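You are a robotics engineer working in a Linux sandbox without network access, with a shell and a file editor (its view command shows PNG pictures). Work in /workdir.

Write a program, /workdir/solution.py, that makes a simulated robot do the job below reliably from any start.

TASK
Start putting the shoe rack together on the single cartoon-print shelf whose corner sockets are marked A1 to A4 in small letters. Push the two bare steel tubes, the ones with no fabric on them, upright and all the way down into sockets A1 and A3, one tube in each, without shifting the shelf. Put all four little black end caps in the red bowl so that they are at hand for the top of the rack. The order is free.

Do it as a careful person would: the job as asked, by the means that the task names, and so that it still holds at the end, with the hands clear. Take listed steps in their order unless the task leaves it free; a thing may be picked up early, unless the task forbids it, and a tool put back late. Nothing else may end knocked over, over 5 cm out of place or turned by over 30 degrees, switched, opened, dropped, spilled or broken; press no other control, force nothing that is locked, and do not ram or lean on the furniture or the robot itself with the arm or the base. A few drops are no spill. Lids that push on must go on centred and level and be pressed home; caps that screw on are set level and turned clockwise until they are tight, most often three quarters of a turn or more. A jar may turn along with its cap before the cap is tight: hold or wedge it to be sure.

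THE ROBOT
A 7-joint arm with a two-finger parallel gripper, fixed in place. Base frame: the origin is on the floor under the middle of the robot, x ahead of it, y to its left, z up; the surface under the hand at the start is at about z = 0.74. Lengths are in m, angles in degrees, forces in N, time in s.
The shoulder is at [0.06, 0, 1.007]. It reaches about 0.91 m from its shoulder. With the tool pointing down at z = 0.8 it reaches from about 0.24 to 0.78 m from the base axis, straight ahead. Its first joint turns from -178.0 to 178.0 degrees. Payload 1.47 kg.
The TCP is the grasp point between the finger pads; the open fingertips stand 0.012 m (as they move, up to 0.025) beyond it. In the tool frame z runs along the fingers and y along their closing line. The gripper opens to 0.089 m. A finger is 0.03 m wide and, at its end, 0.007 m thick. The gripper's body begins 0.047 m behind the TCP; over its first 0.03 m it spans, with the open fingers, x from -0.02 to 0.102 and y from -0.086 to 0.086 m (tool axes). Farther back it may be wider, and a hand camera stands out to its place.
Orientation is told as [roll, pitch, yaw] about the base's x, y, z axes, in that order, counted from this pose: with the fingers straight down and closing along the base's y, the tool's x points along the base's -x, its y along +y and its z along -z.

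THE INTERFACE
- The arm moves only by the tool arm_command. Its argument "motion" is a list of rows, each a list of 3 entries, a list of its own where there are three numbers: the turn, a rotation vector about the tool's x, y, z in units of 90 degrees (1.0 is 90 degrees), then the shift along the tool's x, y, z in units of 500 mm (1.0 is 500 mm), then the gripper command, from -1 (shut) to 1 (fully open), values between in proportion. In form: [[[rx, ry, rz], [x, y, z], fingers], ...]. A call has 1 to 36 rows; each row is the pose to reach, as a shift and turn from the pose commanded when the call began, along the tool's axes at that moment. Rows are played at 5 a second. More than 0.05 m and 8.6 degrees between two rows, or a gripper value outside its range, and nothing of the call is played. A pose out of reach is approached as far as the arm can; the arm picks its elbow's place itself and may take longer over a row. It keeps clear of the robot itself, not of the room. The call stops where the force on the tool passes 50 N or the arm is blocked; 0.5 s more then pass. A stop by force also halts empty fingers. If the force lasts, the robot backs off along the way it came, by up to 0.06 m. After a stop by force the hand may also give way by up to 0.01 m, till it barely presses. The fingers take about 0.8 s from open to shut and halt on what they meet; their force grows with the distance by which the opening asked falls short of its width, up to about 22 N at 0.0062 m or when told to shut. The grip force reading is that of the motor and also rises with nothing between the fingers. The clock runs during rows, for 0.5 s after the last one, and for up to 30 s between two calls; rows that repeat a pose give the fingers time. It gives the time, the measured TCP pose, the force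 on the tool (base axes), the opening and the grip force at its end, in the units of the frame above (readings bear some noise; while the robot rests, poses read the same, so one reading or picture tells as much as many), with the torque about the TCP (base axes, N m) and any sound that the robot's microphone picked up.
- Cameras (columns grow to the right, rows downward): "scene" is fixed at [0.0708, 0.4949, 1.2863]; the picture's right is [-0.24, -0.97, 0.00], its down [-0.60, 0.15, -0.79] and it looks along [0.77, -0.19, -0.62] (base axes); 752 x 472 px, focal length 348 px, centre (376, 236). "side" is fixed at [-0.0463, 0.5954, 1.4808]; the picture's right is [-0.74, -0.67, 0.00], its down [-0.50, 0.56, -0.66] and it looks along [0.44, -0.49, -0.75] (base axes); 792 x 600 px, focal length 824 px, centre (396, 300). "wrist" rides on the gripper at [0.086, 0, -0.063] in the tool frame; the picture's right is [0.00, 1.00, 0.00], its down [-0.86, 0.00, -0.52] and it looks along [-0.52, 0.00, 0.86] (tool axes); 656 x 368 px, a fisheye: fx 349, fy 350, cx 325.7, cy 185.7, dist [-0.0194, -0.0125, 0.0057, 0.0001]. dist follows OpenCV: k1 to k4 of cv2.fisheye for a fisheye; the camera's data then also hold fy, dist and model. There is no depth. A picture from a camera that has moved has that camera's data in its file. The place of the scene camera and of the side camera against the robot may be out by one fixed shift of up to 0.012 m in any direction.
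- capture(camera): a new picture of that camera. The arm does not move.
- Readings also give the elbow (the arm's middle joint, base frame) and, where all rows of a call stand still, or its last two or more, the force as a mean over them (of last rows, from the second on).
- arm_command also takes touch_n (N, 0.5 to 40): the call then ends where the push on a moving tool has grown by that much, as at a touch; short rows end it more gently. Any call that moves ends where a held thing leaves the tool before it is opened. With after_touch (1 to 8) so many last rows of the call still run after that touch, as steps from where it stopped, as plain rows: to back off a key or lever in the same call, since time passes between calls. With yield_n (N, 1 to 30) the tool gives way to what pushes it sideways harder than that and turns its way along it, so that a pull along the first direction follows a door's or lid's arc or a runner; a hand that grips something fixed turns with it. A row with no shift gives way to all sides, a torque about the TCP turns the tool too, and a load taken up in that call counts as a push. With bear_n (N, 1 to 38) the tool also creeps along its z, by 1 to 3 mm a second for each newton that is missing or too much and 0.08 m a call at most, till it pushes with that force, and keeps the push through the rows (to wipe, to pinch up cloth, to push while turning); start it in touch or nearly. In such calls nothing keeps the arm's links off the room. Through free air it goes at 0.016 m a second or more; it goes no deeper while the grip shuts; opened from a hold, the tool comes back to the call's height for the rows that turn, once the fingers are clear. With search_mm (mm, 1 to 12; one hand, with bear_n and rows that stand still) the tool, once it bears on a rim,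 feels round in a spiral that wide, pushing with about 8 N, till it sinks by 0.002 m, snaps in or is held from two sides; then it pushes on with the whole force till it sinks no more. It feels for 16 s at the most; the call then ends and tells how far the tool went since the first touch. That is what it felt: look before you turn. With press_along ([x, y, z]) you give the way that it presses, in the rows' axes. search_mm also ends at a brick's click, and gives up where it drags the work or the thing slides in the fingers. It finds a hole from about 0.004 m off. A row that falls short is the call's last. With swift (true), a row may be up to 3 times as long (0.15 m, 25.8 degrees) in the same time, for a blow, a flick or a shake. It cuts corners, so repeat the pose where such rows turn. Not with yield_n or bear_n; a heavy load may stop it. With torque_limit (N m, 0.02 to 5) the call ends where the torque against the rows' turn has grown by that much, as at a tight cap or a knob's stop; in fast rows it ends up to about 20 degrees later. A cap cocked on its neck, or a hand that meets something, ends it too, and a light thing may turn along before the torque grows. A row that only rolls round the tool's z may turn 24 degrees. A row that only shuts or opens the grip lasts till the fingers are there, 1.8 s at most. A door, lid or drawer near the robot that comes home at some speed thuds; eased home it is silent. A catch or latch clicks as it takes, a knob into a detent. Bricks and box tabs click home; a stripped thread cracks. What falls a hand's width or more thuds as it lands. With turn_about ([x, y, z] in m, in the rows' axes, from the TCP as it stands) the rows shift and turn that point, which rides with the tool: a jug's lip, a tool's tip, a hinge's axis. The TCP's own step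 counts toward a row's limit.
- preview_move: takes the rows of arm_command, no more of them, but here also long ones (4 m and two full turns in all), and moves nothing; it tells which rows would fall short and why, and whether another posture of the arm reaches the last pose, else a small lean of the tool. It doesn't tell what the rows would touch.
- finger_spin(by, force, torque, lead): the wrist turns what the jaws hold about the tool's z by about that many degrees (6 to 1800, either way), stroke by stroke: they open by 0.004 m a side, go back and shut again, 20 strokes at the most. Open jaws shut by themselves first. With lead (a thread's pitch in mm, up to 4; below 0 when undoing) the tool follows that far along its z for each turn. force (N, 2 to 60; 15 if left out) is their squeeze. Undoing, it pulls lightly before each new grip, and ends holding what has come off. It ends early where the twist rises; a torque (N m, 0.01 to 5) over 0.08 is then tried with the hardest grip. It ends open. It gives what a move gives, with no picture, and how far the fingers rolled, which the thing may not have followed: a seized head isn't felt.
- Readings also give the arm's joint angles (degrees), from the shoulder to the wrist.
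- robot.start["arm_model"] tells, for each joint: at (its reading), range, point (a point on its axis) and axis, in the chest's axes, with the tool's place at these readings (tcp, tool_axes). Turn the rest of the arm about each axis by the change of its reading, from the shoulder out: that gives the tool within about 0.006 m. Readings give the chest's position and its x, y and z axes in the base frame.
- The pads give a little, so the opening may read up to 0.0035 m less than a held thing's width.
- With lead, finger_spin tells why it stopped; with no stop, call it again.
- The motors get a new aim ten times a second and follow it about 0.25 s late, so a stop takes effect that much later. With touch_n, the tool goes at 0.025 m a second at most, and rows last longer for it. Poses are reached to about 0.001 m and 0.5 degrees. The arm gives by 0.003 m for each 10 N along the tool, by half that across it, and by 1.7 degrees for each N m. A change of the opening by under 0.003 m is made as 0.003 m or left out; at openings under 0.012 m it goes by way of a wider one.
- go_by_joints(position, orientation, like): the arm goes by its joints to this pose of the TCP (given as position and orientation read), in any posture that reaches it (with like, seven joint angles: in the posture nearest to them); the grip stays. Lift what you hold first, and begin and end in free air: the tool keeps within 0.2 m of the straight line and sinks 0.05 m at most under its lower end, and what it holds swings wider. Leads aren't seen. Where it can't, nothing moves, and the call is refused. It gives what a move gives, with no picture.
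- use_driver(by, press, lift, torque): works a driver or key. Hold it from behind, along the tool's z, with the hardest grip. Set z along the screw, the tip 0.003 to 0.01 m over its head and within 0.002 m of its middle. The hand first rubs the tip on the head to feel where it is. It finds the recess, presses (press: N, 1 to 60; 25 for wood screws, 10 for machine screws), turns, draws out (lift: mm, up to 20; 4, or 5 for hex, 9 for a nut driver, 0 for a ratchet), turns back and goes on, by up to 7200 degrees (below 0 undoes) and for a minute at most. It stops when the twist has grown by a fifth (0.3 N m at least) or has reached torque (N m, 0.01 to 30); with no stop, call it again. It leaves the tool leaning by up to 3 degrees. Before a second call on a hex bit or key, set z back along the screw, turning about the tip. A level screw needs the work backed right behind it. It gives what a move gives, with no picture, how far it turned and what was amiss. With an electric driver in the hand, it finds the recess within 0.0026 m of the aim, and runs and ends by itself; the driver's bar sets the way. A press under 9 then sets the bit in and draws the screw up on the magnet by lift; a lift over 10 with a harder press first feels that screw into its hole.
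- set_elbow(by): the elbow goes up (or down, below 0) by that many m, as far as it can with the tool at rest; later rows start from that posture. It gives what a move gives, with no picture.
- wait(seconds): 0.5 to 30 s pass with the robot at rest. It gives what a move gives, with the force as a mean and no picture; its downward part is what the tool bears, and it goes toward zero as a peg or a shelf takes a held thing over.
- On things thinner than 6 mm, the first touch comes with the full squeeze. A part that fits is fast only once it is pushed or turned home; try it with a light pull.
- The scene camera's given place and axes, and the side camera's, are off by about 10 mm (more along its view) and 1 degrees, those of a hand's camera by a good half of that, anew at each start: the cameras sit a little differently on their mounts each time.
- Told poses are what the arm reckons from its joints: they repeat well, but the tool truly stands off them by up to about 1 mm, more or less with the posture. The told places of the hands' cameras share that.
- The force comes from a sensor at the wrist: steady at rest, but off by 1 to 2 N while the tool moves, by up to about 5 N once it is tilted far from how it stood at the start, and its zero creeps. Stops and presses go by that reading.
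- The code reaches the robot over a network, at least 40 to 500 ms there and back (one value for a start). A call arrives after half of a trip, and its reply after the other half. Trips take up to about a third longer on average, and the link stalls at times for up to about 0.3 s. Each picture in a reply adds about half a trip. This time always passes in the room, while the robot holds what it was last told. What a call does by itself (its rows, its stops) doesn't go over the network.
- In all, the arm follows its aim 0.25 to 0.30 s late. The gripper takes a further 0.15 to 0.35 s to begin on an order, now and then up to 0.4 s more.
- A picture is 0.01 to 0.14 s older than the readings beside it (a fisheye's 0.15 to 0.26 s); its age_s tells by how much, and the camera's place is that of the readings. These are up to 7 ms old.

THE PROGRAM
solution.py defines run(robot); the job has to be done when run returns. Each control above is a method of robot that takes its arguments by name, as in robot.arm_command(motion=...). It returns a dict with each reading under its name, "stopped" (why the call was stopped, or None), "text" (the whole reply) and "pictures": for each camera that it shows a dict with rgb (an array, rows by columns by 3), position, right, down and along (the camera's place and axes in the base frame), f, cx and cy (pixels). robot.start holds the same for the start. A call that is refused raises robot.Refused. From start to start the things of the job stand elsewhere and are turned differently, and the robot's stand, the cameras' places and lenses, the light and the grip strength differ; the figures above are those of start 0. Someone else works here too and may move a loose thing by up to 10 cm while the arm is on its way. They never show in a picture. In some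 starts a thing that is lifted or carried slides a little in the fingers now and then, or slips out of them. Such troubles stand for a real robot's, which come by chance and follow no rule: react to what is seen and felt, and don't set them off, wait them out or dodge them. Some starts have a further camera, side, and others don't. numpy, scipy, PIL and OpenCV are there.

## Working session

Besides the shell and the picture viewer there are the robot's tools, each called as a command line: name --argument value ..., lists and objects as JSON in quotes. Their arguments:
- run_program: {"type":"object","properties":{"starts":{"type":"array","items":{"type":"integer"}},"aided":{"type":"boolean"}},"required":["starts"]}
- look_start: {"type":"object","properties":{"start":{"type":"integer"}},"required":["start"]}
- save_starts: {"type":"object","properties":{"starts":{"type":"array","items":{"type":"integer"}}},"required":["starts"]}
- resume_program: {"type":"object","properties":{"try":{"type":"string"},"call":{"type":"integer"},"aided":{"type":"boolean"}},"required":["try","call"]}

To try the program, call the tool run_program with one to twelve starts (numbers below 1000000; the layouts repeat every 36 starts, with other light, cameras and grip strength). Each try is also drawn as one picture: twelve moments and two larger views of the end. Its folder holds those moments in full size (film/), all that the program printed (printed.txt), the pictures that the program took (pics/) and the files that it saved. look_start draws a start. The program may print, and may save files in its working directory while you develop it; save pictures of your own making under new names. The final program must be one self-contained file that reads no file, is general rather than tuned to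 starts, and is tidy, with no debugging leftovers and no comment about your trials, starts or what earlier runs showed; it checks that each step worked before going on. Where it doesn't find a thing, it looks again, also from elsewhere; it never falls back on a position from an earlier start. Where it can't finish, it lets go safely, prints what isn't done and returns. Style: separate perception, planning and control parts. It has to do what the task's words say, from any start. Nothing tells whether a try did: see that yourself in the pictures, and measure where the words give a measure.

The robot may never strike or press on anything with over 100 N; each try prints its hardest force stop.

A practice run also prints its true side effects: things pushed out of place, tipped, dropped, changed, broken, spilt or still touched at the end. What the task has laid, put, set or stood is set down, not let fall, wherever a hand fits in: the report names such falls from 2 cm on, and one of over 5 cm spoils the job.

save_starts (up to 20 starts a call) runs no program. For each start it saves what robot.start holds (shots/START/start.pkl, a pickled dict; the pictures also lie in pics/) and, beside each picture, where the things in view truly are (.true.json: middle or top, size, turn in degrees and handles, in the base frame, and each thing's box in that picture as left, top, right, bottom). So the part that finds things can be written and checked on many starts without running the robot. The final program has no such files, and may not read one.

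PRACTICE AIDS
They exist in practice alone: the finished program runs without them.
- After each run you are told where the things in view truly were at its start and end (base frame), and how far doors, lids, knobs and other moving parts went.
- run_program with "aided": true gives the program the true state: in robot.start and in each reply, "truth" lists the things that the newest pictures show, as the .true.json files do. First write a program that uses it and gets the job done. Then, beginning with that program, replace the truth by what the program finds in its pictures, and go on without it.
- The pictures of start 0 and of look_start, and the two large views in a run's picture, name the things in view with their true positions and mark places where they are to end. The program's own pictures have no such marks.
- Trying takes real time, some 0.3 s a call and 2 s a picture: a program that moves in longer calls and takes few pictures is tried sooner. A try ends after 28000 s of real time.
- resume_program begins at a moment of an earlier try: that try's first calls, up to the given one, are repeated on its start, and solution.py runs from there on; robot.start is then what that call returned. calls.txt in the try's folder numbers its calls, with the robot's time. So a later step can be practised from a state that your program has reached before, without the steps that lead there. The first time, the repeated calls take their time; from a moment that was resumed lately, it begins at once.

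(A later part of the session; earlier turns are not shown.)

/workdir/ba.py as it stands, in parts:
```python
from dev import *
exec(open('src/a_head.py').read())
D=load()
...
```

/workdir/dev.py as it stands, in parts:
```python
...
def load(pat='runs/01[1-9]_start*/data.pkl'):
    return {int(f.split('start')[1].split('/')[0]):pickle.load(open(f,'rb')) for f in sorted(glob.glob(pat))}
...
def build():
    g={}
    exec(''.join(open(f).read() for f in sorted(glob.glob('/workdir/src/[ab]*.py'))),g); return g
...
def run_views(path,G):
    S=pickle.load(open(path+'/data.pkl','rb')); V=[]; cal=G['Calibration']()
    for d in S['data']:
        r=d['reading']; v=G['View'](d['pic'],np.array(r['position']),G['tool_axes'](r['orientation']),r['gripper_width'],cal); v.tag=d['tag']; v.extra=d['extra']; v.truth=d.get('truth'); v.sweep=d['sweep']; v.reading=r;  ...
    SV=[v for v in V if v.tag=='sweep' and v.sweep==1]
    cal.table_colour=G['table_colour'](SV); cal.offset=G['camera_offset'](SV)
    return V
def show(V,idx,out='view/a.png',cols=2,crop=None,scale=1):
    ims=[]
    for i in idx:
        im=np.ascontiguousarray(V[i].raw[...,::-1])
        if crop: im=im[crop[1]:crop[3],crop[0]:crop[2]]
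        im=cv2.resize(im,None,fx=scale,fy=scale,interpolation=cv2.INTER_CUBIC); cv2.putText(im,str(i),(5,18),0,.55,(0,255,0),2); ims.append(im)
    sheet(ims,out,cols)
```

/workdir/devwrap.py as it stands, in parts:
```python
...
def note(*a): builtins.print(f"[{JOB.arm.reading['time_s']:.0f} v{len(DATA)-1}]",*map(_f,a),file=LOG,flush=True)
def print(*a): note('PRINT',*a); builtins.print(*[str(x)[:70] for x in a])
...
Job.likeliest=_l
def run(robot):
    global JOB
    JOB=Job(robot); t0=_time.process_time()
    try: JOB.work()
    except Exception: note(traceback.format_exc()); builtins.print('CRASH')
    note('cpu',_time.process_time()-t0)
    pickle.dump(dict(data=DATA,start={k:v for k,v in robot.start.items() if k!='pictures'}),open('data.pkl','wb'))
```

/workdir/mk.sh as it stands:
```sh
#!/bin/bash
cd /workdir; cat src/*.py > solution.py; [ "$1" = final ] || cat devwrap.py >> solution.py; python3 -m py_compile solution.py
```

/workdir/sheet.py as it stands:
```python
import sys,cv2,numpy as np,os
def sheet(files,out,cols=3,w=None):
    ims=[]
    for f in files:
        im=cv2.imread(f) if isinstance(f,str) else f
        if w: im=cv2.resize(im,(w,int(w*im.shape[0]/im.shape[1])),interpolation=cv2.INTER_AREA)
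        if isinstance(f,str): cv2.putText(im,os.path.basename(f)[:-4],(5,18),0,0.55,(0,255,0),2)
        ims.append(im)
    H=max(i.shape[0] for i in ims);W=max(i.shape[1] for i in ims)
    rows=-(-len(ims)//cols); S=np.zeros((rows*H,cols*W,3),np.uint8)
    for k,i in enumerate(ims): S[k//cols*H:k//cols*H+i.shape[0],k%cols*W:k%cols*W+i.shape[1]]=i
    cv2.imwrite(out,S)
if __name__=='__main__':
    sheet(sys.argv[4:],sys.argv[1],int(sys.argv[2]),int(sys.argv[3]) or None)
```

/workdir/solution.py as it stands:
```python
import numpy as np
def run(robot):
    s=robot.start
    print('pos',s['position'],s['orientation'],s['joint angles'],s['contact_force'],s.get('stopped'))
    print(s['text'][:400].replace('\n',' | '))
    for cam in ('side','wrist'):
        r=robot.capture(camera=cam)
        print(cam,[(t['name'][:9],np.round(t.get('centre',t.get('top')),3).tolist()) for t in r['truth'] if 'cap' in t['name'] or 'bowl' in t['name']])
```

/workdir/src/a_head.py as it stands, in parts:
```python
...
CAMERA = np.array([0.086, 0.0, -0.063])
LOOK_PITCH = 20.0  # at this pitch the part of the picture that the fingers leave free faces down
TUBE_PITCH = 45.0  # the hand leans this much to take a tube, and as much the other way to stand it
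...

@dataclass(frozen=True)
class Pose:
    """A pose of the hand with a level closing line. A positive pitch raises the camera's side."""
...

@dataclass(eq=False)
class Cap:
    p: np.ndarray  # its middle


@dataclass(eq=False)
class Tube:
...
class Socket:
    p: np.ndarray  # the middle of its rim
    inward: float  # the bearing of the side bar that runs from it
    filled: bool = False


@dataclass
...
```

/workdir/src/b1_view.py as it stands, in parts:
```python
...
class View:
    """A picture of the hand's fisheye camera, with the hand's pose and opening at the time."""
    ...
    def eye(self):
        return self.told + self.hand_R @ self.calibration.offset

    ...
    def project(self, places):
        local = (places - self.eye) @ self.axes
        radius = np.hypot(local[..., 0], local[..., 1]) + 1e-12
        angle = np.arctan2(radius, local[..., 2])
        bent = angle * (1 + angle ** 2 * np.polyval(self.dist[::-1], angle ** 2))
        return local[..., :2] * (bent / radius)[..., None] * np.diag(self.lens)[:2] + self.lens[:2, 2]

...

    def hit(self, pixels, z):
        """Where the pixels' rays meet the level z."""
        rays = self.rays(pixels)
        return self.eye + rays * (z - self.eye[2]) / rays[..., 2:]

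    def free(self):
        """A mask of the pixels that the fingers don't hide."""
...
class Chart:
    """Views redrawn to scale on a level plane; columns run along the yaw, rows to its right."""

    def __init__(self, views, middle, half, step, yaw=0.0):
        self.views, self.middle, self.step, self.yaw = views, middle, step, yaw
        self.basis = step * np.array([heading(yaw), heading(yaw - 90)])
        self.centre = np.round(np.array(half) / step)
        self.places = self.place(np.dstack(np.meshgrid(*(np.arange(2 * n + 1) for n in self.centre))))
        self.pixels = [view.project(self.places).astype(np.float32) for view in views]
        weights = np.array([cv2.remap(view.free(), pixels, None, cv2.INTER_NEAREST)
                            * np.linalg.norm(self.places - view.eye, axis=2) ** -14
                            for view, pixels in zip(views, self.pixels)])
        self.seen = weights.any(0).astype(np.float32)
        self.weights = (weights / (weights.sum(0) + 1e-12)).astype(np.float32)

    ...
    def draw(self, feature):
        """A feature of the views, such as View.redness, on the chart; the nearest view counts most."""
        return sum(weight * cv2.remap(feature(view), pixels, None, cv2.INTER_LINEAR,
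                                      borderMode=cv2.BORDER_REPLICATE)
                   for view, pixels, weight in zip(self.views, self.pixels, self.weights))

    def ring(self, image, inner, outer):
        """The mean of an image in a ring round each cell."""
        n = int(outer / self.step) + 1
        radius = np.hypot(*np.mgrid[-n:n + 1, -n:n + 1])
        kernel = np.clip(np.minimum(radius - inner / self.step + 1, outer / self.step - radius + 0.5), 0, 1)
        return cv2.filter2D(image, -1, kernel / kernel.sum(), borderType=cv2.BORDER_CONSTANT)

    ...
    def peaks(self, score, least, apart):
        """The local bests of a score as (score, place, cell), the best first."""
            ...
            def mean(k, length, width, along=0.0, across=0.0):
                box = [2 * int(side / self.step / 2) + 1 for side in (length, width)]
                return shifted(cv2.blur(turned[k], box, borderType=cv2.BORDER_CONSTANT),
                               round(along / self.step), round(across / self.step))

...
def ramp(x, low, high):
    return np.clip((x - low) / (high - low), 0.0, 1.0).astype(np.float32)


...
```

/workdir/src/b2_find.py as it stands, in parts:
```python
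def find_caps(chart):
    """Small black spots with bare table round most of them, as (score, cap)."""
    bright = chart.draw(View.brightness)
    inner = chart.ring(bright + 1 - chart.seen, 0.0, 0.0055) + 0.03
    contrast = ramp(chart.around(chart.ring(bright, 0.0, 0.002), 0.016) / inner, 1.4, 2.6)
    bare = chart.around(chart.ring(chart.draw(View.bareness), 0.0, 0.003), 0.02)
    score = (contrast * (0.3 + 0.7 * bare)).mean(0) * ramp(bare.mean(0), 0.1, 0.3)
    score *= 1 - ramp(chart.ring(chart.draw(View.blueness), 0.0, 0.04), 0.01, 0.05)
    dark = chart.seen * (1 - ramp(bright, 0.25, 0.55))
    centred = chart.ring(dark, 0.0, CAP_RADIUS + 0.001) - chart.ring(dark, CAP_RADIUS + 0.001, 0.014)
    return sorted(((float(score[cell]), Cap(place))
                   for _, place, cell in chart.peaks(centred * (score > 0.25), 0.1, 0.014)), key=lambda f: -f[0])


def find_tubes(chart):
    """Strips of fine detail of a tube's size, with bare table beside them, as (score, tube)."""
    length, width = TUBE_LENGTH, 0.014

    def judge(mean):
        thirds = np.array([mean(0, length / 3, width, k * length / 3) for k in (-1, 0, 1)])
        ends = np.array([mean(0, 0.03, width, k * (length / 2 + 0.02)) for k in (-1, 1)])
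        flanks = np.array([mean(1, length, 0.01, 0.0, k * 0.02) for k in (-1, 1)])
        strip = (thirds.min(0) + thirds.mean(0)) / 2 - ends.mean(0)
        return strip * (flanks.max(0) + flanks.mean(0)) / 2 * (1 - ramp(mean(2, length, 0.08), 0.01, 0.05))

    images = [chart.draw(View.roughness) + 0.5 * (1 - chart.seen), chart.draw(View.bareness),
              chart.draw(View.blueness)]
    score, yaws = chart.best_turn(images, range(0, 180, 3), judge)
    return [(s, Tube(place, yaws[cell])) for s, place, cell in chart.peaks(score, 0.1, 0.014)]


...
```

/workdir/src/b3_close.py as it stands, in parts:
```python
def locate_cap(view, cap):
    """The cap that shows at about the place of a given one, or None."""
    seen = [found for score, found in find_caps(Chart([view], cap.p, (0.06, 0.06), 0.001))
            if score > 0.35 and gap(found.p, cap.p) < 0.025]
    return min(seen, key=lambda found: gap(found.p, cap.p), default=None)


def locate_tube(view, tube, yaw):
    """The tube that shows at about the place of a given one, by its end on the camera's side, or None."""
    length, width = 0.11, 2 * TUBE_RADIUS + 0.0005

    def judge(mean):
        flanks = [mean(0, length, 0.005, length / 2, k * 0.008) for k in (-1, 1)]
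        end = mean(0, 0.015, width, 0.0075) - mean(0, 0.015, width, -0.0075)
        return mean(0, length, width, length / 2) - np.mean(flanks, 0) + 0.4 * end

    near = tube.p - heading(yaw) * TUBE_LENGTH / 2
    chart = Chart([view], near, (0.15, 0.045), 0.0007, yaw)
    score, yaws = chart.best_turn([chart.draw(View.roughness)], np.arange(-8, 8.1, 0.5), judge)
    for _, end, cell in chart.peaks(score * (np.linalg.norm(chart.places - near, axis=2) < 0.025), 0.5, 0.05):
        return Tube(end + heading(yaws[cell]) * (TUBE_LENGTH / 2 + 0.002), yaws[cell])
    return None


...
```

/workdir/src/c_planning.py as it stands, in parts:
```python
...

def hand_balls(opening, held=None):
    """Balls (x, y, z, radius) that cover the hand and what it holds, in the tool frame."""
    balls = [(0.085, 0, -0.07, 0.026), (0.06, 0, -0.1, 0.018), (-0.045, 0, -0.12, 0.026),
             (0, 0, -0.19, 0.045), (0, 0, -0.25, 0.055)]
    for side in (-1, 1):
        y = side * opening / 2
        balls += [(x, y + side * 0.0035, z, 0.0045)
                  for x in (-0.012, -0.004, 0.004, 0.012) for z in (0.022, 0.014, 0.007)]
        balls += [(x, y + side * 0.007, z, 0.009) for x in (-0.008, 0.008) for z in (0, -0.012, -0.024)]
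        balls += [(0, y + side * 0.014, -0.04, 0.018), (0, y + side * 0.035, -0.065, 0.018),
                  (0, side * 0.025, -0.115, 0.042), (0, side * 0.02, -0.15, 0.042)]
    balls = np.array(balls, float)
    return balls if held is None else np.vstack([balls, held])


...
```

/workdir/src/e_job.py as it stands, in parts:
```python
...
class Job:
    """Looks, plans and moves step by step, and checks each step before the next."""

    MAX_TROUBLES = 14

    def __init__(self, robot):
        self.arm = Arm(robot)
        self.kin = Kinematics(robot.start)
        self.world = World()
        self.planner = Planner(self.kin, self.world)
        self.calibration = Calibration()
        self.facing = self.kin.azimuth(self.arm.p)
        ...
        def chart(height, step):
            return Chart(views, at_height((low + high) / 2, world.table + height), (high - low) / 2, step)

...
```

resume_program --try "013_start3" --call 66 --aided true

```text
start 3: the program ran to its end; ended at 89 s after 2 calls; force stops 0; side effects: end cap is still touched; picture: runs/015_start3/film.png
truly, at the start (base frame, m): short steel tube middle [0.35, 0.382, 0.745], turned 90.0 degrees; socket marked A1 top [0.57, 0.034, 0.76], turned 5.0 degrees; short steel tube middle [0.278, 0.307, 0.745], turned 81.0 degrees; socket marked A3 top [0.533, 0.456, 0.76], turned 5.0 degrees; end cap middle [0.443, 0.379, 0.748], turned -128.0 degrees; plastic bowl middle [0.423, -0.015, 0.764], turned 79.0 degrees; end cap middle [0.319, 0.38, 0.748], turned 128.0 degrees; end cap middle [0.45, 0.522, 0.748], turned 46.0 degrees; end cap middle [0.317, 0.491, 0.748], turned -104.0 degrees; A-marked shoe rack shelf middle [0.665, 0.255, 0.759], turned 5.0 degrees
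truly, at the end (base frame, m): short steel tube middle [0.35, 0.382, 0.745], turned 90.0 degrees; socket marked A1 top [0.57, 0.034, 0.76], turned 5.0 degrees; short steel tube middle [0.278, 0.307, 0.745], turned 81.0 degrees; socket marked A3 top [0.533, 0.456, 0.76], turned 5.0 degrees; end cap middle [0.427, 0.067, 0.813], turned -178.0 degrees; plastic bowl middle [0.423, -0.015, 0.764], turned 79.0 degrees; end cap middle [0.319, 0.38, 0.748], turned 128.0 degrees; end cap middle [0.45, 0.522, 0.748], turned 46.0 degrees; end cap middle [0.317, 0.491, 0.748], turned -104.0 degrees; A-marked shoe rack shelf middle [0.665, 0.255, 0.759], turned 5.0 degrees; C-marked shoe rack shelf middle [0.834, -0.1, 0.797], turned -82.0 degrees; B-marked shoe rack shelf middle [0.836, -0.115, 0.835], turned -82.0 degrees
pos [0.4267, 0.0694, 0.8329] [0.1, 0.1, -89.8] [18.5, -5.2, -7.9, 147.5, -1.0, 37.6, -78.8] [0.0, -0.4, 0.1] None
time_s: 88.8 | position: [0.4267, 0.0694, 0.8329] | orientation: [0.1, 0.1, -89.8] | contact_force: [0.0, -0.4, 0.1] | ft_torque: [0.06, 0.02, 0.01] | gripper_width: 0.0105 | grip_force: 25.7 | joint angles: [18.5, -5.2, -7.9, 147.5, -1.0, 37.6, -78.8] | elbow: [0.0861, 0.0008, 1.3028] | chest position: [0.0003, -0.0003, 1.007] | chest axes: [[1.0, -0.0001, 0.0], [0.0001, 1.0, 0.0], [0.0, 0.0, 1.0]]
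side [('end cap', [0.427, 0.067, 0.812]), ('plastic b', [0.423, -0.015, 0.764]), ('end cap', [0.319, 0.38, 0.748]), ('end cap', [0.45, 0.522, 0.748]), ('end cap', [0.317, 0.491, 0.748])]
wrist [('end cap', [0.427, 0.067, 0.812]), ('plastic b', [0.423, -0.015, 0.764]), ('end cap', [0.319, 0.38, 0.748]), ('end cap', [0.45, 0.522, 0.748]), ('end cap', [0.317, 0.491, 0.748])]
```

```bash
cd /workdir; python3 - <<'E'
s=open('devwrap.py').read()
s=s.replace("def run(robot):\n    global JOB\n    JOB=Job(robot)","""class _Robot:
    def __init__(s,r): s._r=r; s.start=r.start; s.Refused=r.Refused; s.last={}; s.n=0; s.see(r.start,'start')
    def see(s,reply,call):
        for t in reply.get('truth') or []:
            if not any(k in t['name'] for k in ('end cap','short','bowl','A-marked')): continue
            k=t.get('id',t['name']); p=np.array(t.get('centre',t.get('top'))); key=t['name']
            old=s.last.setdefault(key,[]); d=[np.linalg.norm(p-o) for o in old]
            held=np.linalg.norm(p-np.array(reply['position']))<.06 and reply['gripper_width']<.022
            if (not d or min(d)>.002) and not held:
                if JOB and not (len(old)<{'end':4,'sho':2}.get(key[:3],1)): note('MOVED',key[:9],p,f'call {s.n}',call,np.array(reply['position']))
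                old.append(p)
    def __getattr__(s,name):
        f=getattr(s._r,name)
        def g(**k):
            r=f(**k); s.n+=1; s.see(r,name)
            if r.get('stopped') and 'touch_n' not in k: note('STOP',f'call {s.n}',name,r['stopped'][:60],np.array(r['position']),r['contact_force'],r['gripper_width'],r.get('sound',r.get('sounds','')))
            return r
        return g
def run(robot):
    global JOB
    robot=_Robot(robot)
    JOB=Job(robot)""")
open('devwrap.py','w').write(s)
E
./mk.sh; sed -i 's/MAX_TROUBLES = 14/MAX_TROUBLES = 2/' solution.py; python3 - <<'E'
import pickle
S=pickle.load(open('/workdir/runs/013_start3/data.pkl','rb'))
print(S['data'][12]['truth'][:3]); print(S['data'][12]['reading'].keys())
E
```

```text
[{'name': 'short steel tube', 'centre': [0.35, 0.382, 0.745], 'size': [0.165, 0.01, 0.01], 'yaw': 90.0, 'tilt': 0, 'foot_top_z': [0.74, 0.75]}, {'name': 'socket marked A1', 'top': [0.57, 0.034, 0.76], 'size': [0.012, 0.012], 'yaw': 5.0}, {'name': 'short steel tube', 'centre': [0.278, 0.307, 0.745], 'size': [0.165, 0.01, 0.01], 'yaw': 81.0, 'tilt': 0, 'foot_top_z': [0.74, 0.75]}]
dict_keys(['stopped', 'time_s', 'position', 'orientation', 'contact_force', 'mean force', 'ft_torque', 'gripper_width', 'grip_force', 'joint angles', 'elbow', 'chest position', 'chest axes'])
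```

run_program --starts '[3]' --aided true

```text
start 3: the program ran to its end; ended at 4 s after 4 calls; force stops 0; side effects: none; picture: runs/016_start3/film.png
truly, at the start (base frame, m): short steel tube middle [0.35, 0.382, 0.745], turned 90.0 degrees; socket marked A1 top [0.57, 0.034, 0.76], turned 5.0 degrees; short steel tube middle [0.278, 0.307, 0.745], turned 81.0 degrees; socket marked A3 top [0.533, 0.456, 0.76], turned 5.0 degrees; end cap middle [0.443, 0.379, 0.748], turned -128.0 degrees; plastic bowl middle [0.423, -0.015, 0.764], turned 79.0 degrees; end cap middle [0.319, 0.38, 0.748], turned 128.0 degrees; end cap middle [0.45, 0.522, 0.748], turned 46.0 degrees; end cap middle [0.317, 0.491, 0.748], turned -104.0 degrees; A-marked shoe rack shelf middle [0.665, 0.255, 0.759], turned 5.0 degrees
truly, at the end (base frame, m): short steel tube middle [0.35, 0.382, 0.745], turned 90.0 degrees; socket marked A1 top [0.57, 0.034, 0.76], turned 5.0 degrees; short steel tube middle [0.278, 0.307, 0.745], turned 81.0 degrees; socket marked A3 top [0.533, 0.456, 0.76], turned 5.0 degrees; end cap middle [0.443, 0.379, 0.748], turned -128.0 degrees; plastic bowl middle [0.423, -0.015, 0.764], turned 79.0 degrees; end cap middle [0.319, 0.38, 0.748], turned 128.0 degrees; end cap middle [0.45, 0.522, 0.748], turned 46.0 degrees; end cap middle [0.317, 0.491, 0.748], turned -104.0 degrees; A-marked shoe rack shelf middle [0.665, 0.255, 0.759], turned 5.0 degrees
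CRASH
```

```bash
cd /workdir; cat runs/016_start3/log.txt | tail -20
```

```text
  File "solution.py", line 1028, in survey
    world, views = self.world, self.sweep()
                               ~~~~~~~~~~^^
  File "solution.py", line 1017, in sweep
    views.append(self.look())
                 ~~~~~~~~~^^
  File "solution.py", line 973, in look
    picture = self.arm.picture()
  File "solution.py", line 1386, in _picture
    self.weigh(); r=self.robot.capture(camera='wrist')
                    ~~~~~~~~~~~~~~~~~~^^^^^^^^^^^^^^^^
  File "solution.py", line 1439, in g
    r=f(**k); s.n+=1; s.see(r,name)
                      ~~~~~^^^^^^^^
  File "solution.py", line 1432, in see
    held=np.linalg.norm(p-np.array(reply['position']))<.06 and reply['gripper_width']<.022
                                   ~~~~~^^^^^^^^^^^^
KeyError: 'position'

[4 v-1] cpu 0.0820
```

```bash
cd /workdir; python3 - <<'E'
s=open('devwrap.py').read()
s=s.replace("        for t in reply.get('truth') or []:","        T=reply.get('truth') or []\n        if 'position' in reply: s.rd=reply\n        reply=s.rd\n        for t in T:")
open('devwrap.py','w').write(s)
E
./mk.sh; sed -i 's/MAX_TROUBLES = 14/MAX_TROUBLES = 2/' solution.py
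```

```text
(no output)
```

run_program --starts '[3]' --aided true

```text
start 3: the program ran to its end; ended at 400 s after 273 calls; force stops 0; side effects: none; picture: runs/017_start3/film.png
truly, at the start (base frame, m): short steel tube middle [0.35, 0.382, 0.745], turned 90.0 degrees; socket marked A1 top [0.57, 0.034, 0.76], turned 5.0 degrees; short steel tube middle [0.278, 0.307, 0.745], turned 81.0 degrees; socket marked A3 top [0.533, 0.456, 0.76], turned 5.0 degrees; end cap middle [0.443, 0.379, 0.748], turned -128.0 degrees; plastic bowl middle [0.423, -0.015, 0.764], turned 79.0 degrees; end cap middle [0.319, 0.38, 0.748], turned 128.0 degrees; end cap middle [0.45, 0.522, 0.748], turned 46.0 degrees; end cap middle [0.317, 0.491, 0.748], turned -104.0 degrees; A-marked shoe rack shelf middle [0.665, 0.255, 0.759], turned 5.0 degrees
truly, at the end (base frame, m): short steel tube middle [0.57, 0.036, 0.842], turned 13.0 degrees; socket marked A1 top [0.57, 0.035, 0.76], turned 5.0 degrees; short steel tube middle [0.531, 0.457, 0.842], turned 46.0 degrees; socket marked A3 top [0.53, 0.457, 0.76], turned 5.0 degrees; end cap middle [0.441, -0.029, 0.752], turned -178.0 degrees; plastic bowl middle [0.423, -0.015, 0.764], turned 79.0 degrees; end cap middle [0.405, -0.011, 0.752], turned 68.0 degrees; end cap middle [0.421, -0.043, 0.752], turned -5.0 degrees; end cap middle [0.429, 0.004, 0.752], turned -164.0 degrees; B-marked shoe rack shelf middle [0.836, -0.115, 0.835], turned -82.0 degrees; C-marked shoe rack shelf middle [0.834, -0.1, 0.797], turned -82.0 degrees; A-marked shoe rack shelf middle [0.664, 0.257, 0.759], turned 5.0 degrees; D-marked shoe rack shelf middle [0.836, -0.115, 0.759], turned -82.0 degrees
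Done: the tubes stand in A1 and A3 and the caps are in the bowl.
```

```bash
cd /workdir; cat runs/017_start3/log.txt | cut -c1-200 | tail -n +9 | head -40
```

```text
[60 v10] likeliest 2 [(0.76, [351, 383]), (0.65, [275, 309]), (0.39, [501, -205]), (0.38, [311, 381])]
[78 v11] locate_cap [0. 1. 0.] err [-1.6  1.2]
[81 v12] locate_cap [0. 1. 0.] err [-1.6  2.2]
[85 v12] touch 1.5000 True from 0.7852 to 0.7658 F [-0.3, -0.5, 0.7] w 0.0340
[97 v13] locate_bowl [0. 3. 0.] err [-0.1  1.2]
[97 v13] caps_in_bowl 1 [ -1.4 -41.3]
[102 v13] touch 1.5000 True from 0.7981 to 0.7741 F [0.1, -0.2, 0.1] w 0.0105
[103 v14] locate_bowl [1.5 0.  0. ] err [1.4 1.2]
[105 v14] MOVED end cap [437. -30. 752.] call 76 arm_command [436.7 -26.9 838.9]
[115 v15] locate_cap [-2.  0.  0.] err [-3.6  1.2]
[119 v16] locate_cap [0. 0. 0.] err [-3.6  1.2]
[123 v16] touch 1.5000 True from 0.7858 to 0.7656 F [-0.2, -0.6, 0.5] w 0.0340
[136 v17] locate_bowl [0.  1.5 0. ] err [-0.1  2.7]
[136 v17] caps_in_bowl 2 [  9.8 -13.3  18.2 -37.8]
[141 v17] touch 1.5000 True from 0.7976 to 0.7738 F [-0.3, -0.3, 0.5] w 0.0105
[142 v18] locate_bowl [-1.5  0.   0. ] err [-1.6  2.7]
[144 v18] MOVED end cap [406. -11. 752.] call 102 arm_command [403.5  -7.  838.7]
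[154 v19] locate_cap [-2.  1.  0.] err [-3.6  1.2]
[158 v20] locate_cap [0. 0. 0.] err [-3.6  1.2]
[162 v20] touch 1.5000 True from 0.7854 to 0.7659 F [-0.2, -0.1, 0.6] w 0.0340
[175 v21] locate_bowl [0. 0. 0.] err [-0.1  2.7]
[175 v21] caps_in_bowl 2 [-18.9   4.9  10.5 -14. ]
[180 v21] touch 1.5000 True from 0.7975 to 0.7740 F [-0.3, 0.0, 0.6] w 0.0105
[181 v22] locate_bowl [0. 0. 0.] err [-0.1  2.7]
[183 v22] MOVED end cap [430.   4. 752.] call 129 arm_command [428.1   6.8 838.8]
[193 v23] locate_cap [-2.  0.  0.] err [-2.6  1.2]
[196 v24] locate_cap [0. 0. 0.] err [-2.6  1.2]
[200 v24] touch 1.5000 True from 0.7860 to 0.7662 F [-0.1, 0.2, 0.8] w 0.0343
[213 v25] locate_bowl [0. 0. 0.] err [-0.1  2.7]
[213 v25] caps_in_bowl 4 [-19.6   4.9   4.2  18.9   9.8 -13.3  17.5 -35. ]
[218 v25] touch 1.5000 True from 0.7976 to 0.7854 F [-0.3, -0.1, 0.3] w 0.0105
[222 v25] touch 1.5000 True from 0.7969 to 0.7857 F [-0.5, 0.2, 0.4] w 0.0105
[226 v25] touch 1.5000 True from 0.7980 to 0.7784 F [-0.4, 0.1, 0.7] w 0.0105
[228 v26] locate_bowl [ 0.  -1.5  0. ] err [-0.1  1.2]
[229 v26] MOVED end cap [441. -29. 752.] call 160 arm_command [420.1 -39.5 844. ]
[229 v26] MOVED end cap [421. -43. 752.] call 160 arm_command [420.1 -39.5 844. ]
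[243 v27] locate_tube [-4.9 -2.9  0. ] 0.0000 err [-3.5 -1.7]
[246 v28] locate_tube [ 0.7 -0.1  0. ] -0.5000 err [-2.8 -1.8]
[250 v28] touch 1.5000 True from 0.7814 to 0.7692 F [0.0, 0.2, 1.2] w 0.0323
[262 v29] locate_socket 0.8839 [0.  4.8 0. ] err [-0.9  2.5]
```

```bash
cd /workdir; cat > _a.py <<'E'
from dev import *
G=build(); V=run_views('runs/013_start3',G)
p=np.array([.512,.001,.746]); ims=[]
for i in list(range(13,21))+list(range(23,31))+list(range(37,45))+[34,35]:
    u=V[i].project(p)
    if not (30<u[0]<626 and 20<u[1]<348): continue
    im=cv2.getRectSubPix(np.ascontiguousarray(V[i].raw[...,::-1]),(100,100),tuple(map(float,u)))
    im=cv2.resize(im,None,fx=3,fy=3,interpolation=cv2.INTER_CUBIC); cv2.putText(im,str(i),(5,18),0,.55,(0,255,0),2); cv2.circle(im,(150,150),25,(0,255,0),1); ims.append(im)
sheet(ims[:12],'view/a.png',4)
E
python3 _a.py; tail -n +48 runs/017_start3/log.txt | cut -c1-190
```

```text
[262 v29] locate_socket 0.8839 [0.  4.8 0. ] err [-0.9  2.5]
[270 v32] sight_tip 0.6483 [322.4  82.9] [323.9  82.4]
[277 v32] touch 1.0000 True from 0.8896 to 0.8741 F [0.0, -0.2, 1.2] w 0.0099
[278 v33] point_at_level [51.8 -0.6 84.1] -45.7942 c [-7.3 -0.  26.6] true c [-7.6 -0.6 27.5] tilt 90 foot 0.778
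[282 v34] locate_socket 0.7674 [0.  0.6 0. ] err [-0.9  3.1]
[286 v34] touch 2.0000 False from 0.8768 to 0.8685 F [-0.2, -0.4, 0.3] w 0.0099
[286 v34] probe False 0.0052
[288 v34] touch 12.0000 False from 0.8685 to 0.8592 F [0.3, -0.9, 5.0] w 0.0099
[288 v34] push 0.0144 5.0000
[290 v34] touch 7.0000 True from 0.8592 to 0.8554 F [-0.3, -0.5, 0.3] w 0.0099
[290 v34] push 0.0183 0.3000
[290 v34] MOVED short ste [570.  36. 843.] call 203 arm_command [551.8  53.1 855.4]
[290 v34] MOVED A-marked  [665. 257. 759.] call 203 arm_command [551.8  53.1 855.4]
[303 v34] touch 2.0000 True from 0.9621 to 0.9501 F [-0.6, -0.3, 1.1] w 0.0000
[303 v34] top before 0.0001 0
[303 v34] MOVED short ste [572.  36. 842.] call 211 arm_command [574.2  37.5 949.9]
[307 v34] touch 18.0000 True from 0.9501 to 0.9499 F [-1.1, 0.0, 2.3] w 0.0000
[307 v34] top after -0.0001
[322 v35] locate_tube [-0.6 -3.6  0. ] 0.0000 err [-3.2 -1.4]
[326 v36] locate_tube [-0.7  0.   0. ] 0.0000 err [-3.9 -1.3]
[329 v36] touch 1.5000 True from 0.7812 to 0.7689 F [-0.1, 0.4, 1.6] w 0.0320
[343 v37] locate_socket 0.8948 [-2.7  3.6  0. ] err [-3.2  2.7]
[350 v40] sight_tip 0.6906 [325.8  90.5] [323.3  82.7]
[356 v40] touch 1.0000 True from 0.8874 to 0.8723 F [-0.1, -0.7, 0.7] w 0.0099
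[358 v41] point_at_level [48.2  1.1 85.2] -43.5860 c [-8.7  0.1 25.5] true c [-8.7 -0.5 26.1] tilt 93 foot 0.778
[361 v42] locate_socket 0.8604 [-0.6 -0.3  0. ] err [-3.8  2.4]
[366 v42] touch 2.0000 False from 0.8762 to 0.8681 F [0.2, -0.5, 0.4] w 0.0099
[366 v42] probe False 0.0049
[368 v42] touch 12.0000 False from 0.8681 to 0.8586 F [-0.2, -1.4, 5.7] w 0.0099
[368 v42] push 0.0142 5.7000
[370 v42] touch 6.3000 True from 0.8586 to 0.8546 F [0.3, -0.8, 1.8] w 0.0099
[370 v42] push 0.0181 1.8000
[370 v42] MOVED short ste [530. 457. 842.] call 257 arm_command [506.7 457.6 854.7]
[384 v42] touch 2.0000 True from 0.9617 to 0.9504 F [-0.5, -0.2, 1.5] w 0.0000
[384 v42] top before 0.0004 0
[388 v42] touch 18.0000 True from 0.9504 to 0.9504 F [-0.8, -0.5, 2.3] w 0.0000
[388 v42] top after 0.0004
[400 v43] locate_bowl [ 0. -3.  0.] err [-0.1 -0.3]
[400 v43] caps_in_bowl 4 [-17.5   3.5   6.3  18.9  18.9 -14.7  -2.1 -27.3]
[400 v43] PRINT Done: the tubes stand in A1 and A3 and the caps are in the bowl.
[400 v43] cpu 23.4227
```

View /workdir/view/a.png

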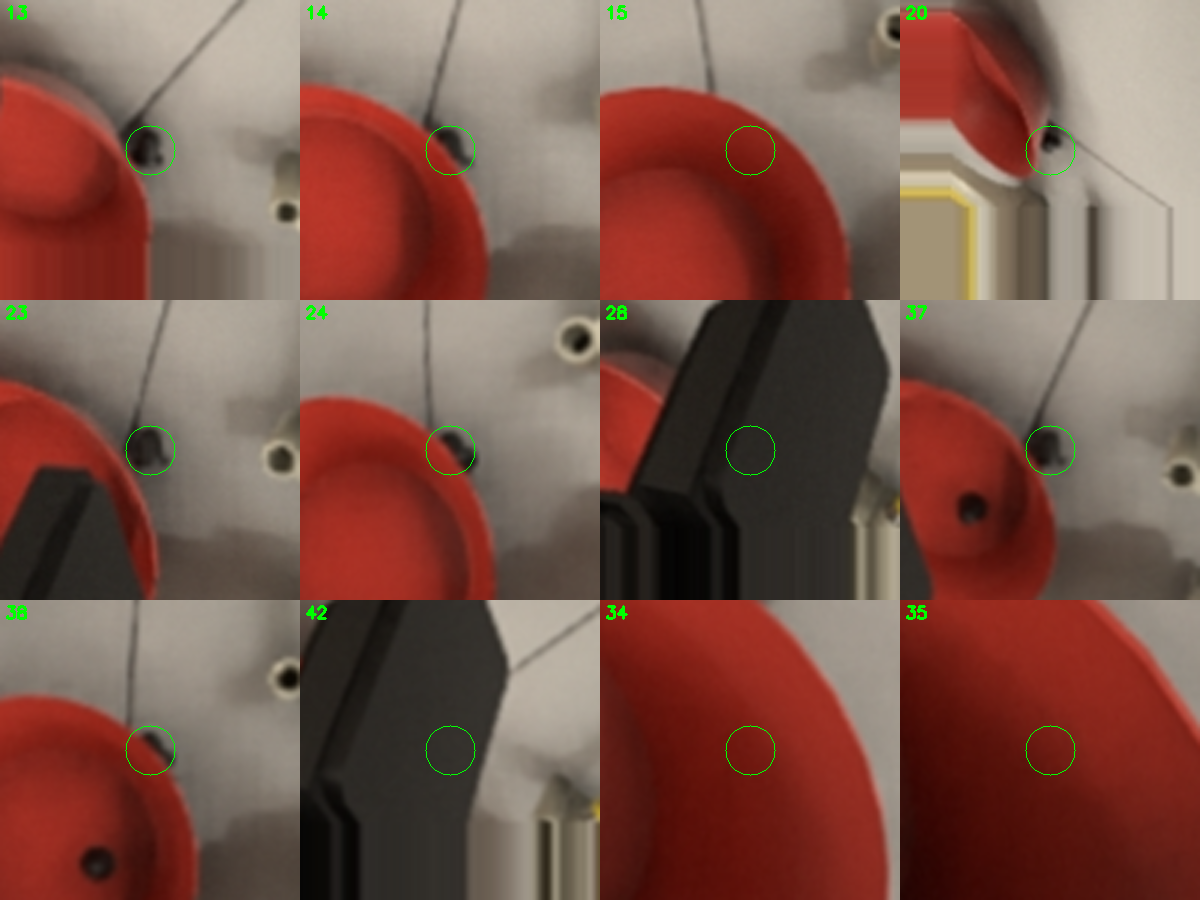

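```bash
cd /workdir; cat > _a.py <<'E'
import json,glob,numpy as np
np.set_printoptions(precision=0,suppress=True,linewidth=200)
for s in range(18):
    T={}
    for f in glob.glob(f'shots/{s}/pics/*.true.json'):
        j=json.load(open(f)); j=j['things'] if isinstance(j,dict) else j
        for t in j: T[(t['name'],tuple(t.get('centre',t.get('top'))))]=t
    g=lambda n:[np.array(k[1][:2]) for k in T if n in k[0]]
    if not g('A1') or not g('A3') or not g('bowl'): print(s,'-'); continue
    a,b=g('A1')[0],g('A3')[0]; e=(b-a)/np.linalg.norm(b-a); n=np.array([e[1],-e[0]])
    f=lambda p:np.array([(p-a)@e,(p-a)@n])*1e3
    print(s,'bowl',f(g('bowl')[0]),'robot',f(np.array([.06,0])),'caps',*[f(p) for p in g('end cap')],'tubes',*[f(p) for p in g('short')])
E
python3 _a.py
```

```text
0 bowl [ -43. -213.] robot [  60. -507.] caps [ 292. -124.] [ 335. -265.] [ 405. -106.] [ 482. -196.] tubes [ 184. -219.] [  92. -190.]
1 bowl [-130. -148.] robot [ 181. -664.] caps [ 330. -174.] [ 280. -277.] [352. -64.] [ 376. -190.] tubes [ 159. -201.] [  74. -347.]
2 bowl [ -78. -193.] robot [  11. -511.] caps [ 257. -154.] [ 215. -192.] [ 354. -131.] [ 366. -302.] tubes [ 405. -187.] [ 219. -310.]
3 bowl [ -36. -151.] robot [  11. -511.] caps [355. -96.] [ 367. -220.] [497. -77.] [ 477. -212.] tubes [ 366. -189.] [ 297. -267.]
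4 bowl [  78. -189.] robot [ -35. -565.] caps [ 299. -125.] [ 295. -188.] [445. -36.] [ 410. -191.] tubes [ 361. -262.] [ 340. -301.]
5 bowl [ -24. -189.] robot [ 281. -655.] caps [ 302. -171.] [ 420. -316.] [ 472. -126.] [ 519. -212.] tubes [191. -95.] [ 131. -250.]
6 bowl [  19. -202.] robot [ -35. -565.] caps [ 341. -125.] [ 330. -272.] [ 492. -112.] [ 476. -244.] tubes [376. -66.] [ 250. -221.]
7 bowl [   6. -146.] robot [  19. -611.] caps [ 366. -176.] [ 289. -222.] [ 459. -185.] [ 437. -249.] tubes [354. -78.] [ 179. -239.]
8 bowl [-117. -177.] robot [ -35. -565.] caps [ 324. -185.] [ 220. -279.] [ 417. -169.] [ 400. -230.] tubes [ 239. -118.] [ 158. -280.]
9 bowl [-117. -118.] robot [  15. -561.] caps [ 320. -180.] [ 309. -288.] [ 399. -155.] [ 396. -259.] tubes [268. -99.] [ 144. -269.]
10 bowl [ -78. -230.] robot [  15. -561.] caps [ 264. -153.] [ 326. -297.] [ 396. -203.] [ 401. -278.] tubes [ 159. -317.] [ 142. -203.]
11 bowl [ -20. -180.] robot [ -35. -565.] caps [ 300. -185.] [ 321. -238.] [ 369. -190.] [ 480. -279.] tubes [ 204. -209.] [ 258. -310.]
12 bowl [  45. -156.] robot [  60. -507.] caps [ 329. -175.] [ 330. -300.] [ 522. -187.] [ 386. -239.] tubes [ 210. -181.] [325. -77.]
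13 bowl [ -57. -167.] robot [  19. -611.] caps [ 354. -126.] [ 305. -274.] [ 491. -157.] [ 488. -203.] tubes [ 342. -261.] [ 140. -214.]
14 bowl [ -48. -169.] robot [  19. -611.] caps [ 289. -204.] [ 355. -265.] [ 389. -183.] [ 468. -297.] tubes [ 159. -153.] [ 323. -315.]
15 bowl [  12. -241.] robot [  15. -561.] caps [ 356. -171.] [ 323. -322.] [ 492. -190.] [ 442. -271.] tubes [ 127. -174.] [ 194. -238.]
16 bowl [ -35. -162.] robot [  19. -611.] caps [ 358. -137.] [ 265. -165.] [434. -35.] [ 464. -167.] tubes [294. -78.] [ 210. -219.]
17 bowl [-120. -212.] robot [  19. -611.] caps [ 266. -203.] [ 289. -241.] [ 323. -192.] [ 400. -280.] tubes [  55. -281.] [ 202. -257.]
```

```bash
cd /workdir; cp -r src src_v1; cat t_survey.py; python3 - <<'E'
import re
def sub(f,a,b,n=1):
    s=open(f).read(); assert a in s,(f,a); open(f,'w').write(s.replace(a,b,n))
s=open('src/c_planning.py').read()
i=s.index('@dataclass\nclass Block'); j=s.index('def hand_balls')
block=s[i:j]; open('src/c_planning.py','w').write(s[:i]+s[j:])
block=block.rstrip()+'''

    def sight_gap(self, places, eyes):
        """By how much the lines from places to eyes above them pass by its top."""
        return self.distance(places + (eyes - places) * (self.top - places[..., 2:]) / (eyes - places)[..., 2:])


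'''
sub('src/a_head.py','@dataclass(eq=False)\nclass Cap:\n    p: np.ndarray  # its middle\n',block+'@dataclass(eq=False)\nclass Cap:\n    p: np.ndarray  # its middle\n    score: float  # how much it looks like one\n')
sub('src/a_head.py','    p: np.ndarray  # its middle\n    yaw: float\n','    p: np.ndarray  # its middle\n    yaw: float\n    score: float\n')
sub('src/a_head.py','    filled: bool = False\n','    filled: bool = False\n    home: bool = False  # whether its tube was measured to be all the way down\n')
sub('src/b1_view.py','''    """Views redrawn to scale on a level plane; columns run along the yaw, rows to its right."""

    def __init__(self, views, middle, half, step, yaw=0.0):''','''    """Views redrawn to scale on a level plane; columns run along the yaw, rows to its right.

    What the fingers or the given blocks hide in one view is taken from the others.
    """

    def __init__(self, views, middle, half, step, yaw=0.0, blocks=()):''')
sub('src/b1_view.py','''        weights = np.array([cv2.remap(view.free(), pixels, None, cv2.INTER_NEAREST)
                            * np.linalg.norm(self.places - view.eye, axis=2) ** -14
                            for view, pixels in zip(views, self.pixels)])
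''','''        weights = np.zeros((len(views), *self.places.shape[:2]))
        for weight, view, pixels in zip(weights, views, self.pixels):
            distance = np.linalg.norm(self.places - view.eye, axis=2)
            shown = (cv2.remap(view.free(), pixels, None, cv2.INTER_NEAREST) > 0) & (distance < SIGHT_RANGE)
            for block in blocks:
                shown[shown] = block.sight_gap(self.places[shown], view.eye) > 0.002
            weight[shown] = distance[shown] ** -14
''')
sub('src/a_head.py','LOOK_PITCH =','SIGHT_RANGE = 0.75  # farther off, the camera no longer shows small things\nLOOK_PITCH =')
sub('src/b1_view.py','''    def hit(self, pixels, z):
        """Where the pixels' rays meet the level z."""
        rays = self.rays(pixels)
        return self.eye + rays * (z - self.eye[2]) / rays[..., 2:]

''','')
f='src/b2_find.py'
sub(f,'most of them, as (score, cap).','most of them.')
sub(f,"    score *= 1 - ramp(chart.ring(chart.draw(View.blueness), 0.0, 0.04), 0.01, 0.05)\n","")
sub(f,'''    return sorted(((float(score[cell]), Cap(place))
                   for _, place, cell in chart.peaks(centred * (score > 0.25), 0.1, 0.014)), key=lambda f: -f[0])''','''    return [Cap(place, float(score[cell])) for _, place, cell in chart.peaks(centred * (score > 0.25), 0.1, 0.014)]''')
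sub(f,'beside them, as (score, tube).','beside them.')
sub(f," / 2 * (1 - ramp(mean(2, length, 0.08), 0.01, 0.05))"," / 2")
sub(f,''', chart.draw(View.bareness),
              chart.draw(View.blueness)]''',''', chart.draw(View.bareness)]''')
sub(f,"[(s, Tube(place, yaws[cell])) for","[Tube(place, yaws[cell], s) for")
f='src/b3_close.py'
sub(f,'''[found for score, found in find_caps(Chart([view], cap.p, (0.06, 0.06), 0.001))
            if score > 0.35''','''[found for found in find_caps(Chart([view], cap.p, (0.06, 0.06), 0.001))
            if found.score > 0.35''')
sub(f,"    for _, end, cell in chart.peaks","    for best, end, cell in chart.peaks")
sub(f,"+ 0.002), yaws[cell])","+ 0.002), yaws[cell], best)")
E
```

```text
from dev import *
import time,sys
G=build(); globals().update(G); D=load(); ims=[]
for s,S in D.items():
    if len(sys.argv)>1 and str(s) not in sys.argv[1:]: continue
    V=[v for v in views(S,G) if v.tag=='survey']; t0=time.time()
    C=Chart(V,np.array([.42,.27,.745]),(.5,.62),.002); t1=time.time()
    def err(p,name):
        T=truth(S,name); return round(min(gap(p,t.get('centre',t.get('top'))) for t in T)*1e3)
    caps=find_caps(C); t2=time.time(); tubes=find_tubes(C); t3=time.time()
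    B=Chart(V,np.array([.42,.27,.788]),(.6,.7),.003); bowl=find_bowl(B)
    H=Chart(V,np.array([.5,.27,.772]),(.6,.7),.005); sh=find_shelves(H); t4=time.time()
    a=truth(S,'A1')[0]; mid=np.array(a['top'])+.212*heading(a['yaw']+90)+.114*heading(a['yaw'])
    print(s,V[0].calibration.offset*1e3,V[0].calibration.table_colour,"caps",[(round(c,2),err(p.p,"end cap")) for c,p in caps[:7]])
    print('   tubes',[(round(c,2),err(t.p,'short steel'),int(t.yaw)) for c,t in tubes[:4]],[t['yaw']%180 for t in truth(S,'short steel')])
    print('   bowl',[(round(c,2),err(p,'bowl')) for c,p in bowl[:2]],'shelf',[(round(c,2),round(gap(p,mid)*1e3),int(y-a['yaw']-90)) for c,p,y in sh[:3]],np.diff([t0,t1,t2,t3,t4]))
    ims.append(u8(C.draw(View.roughness)*255))
sheet(ims[:6],'view/a.png',3)
```

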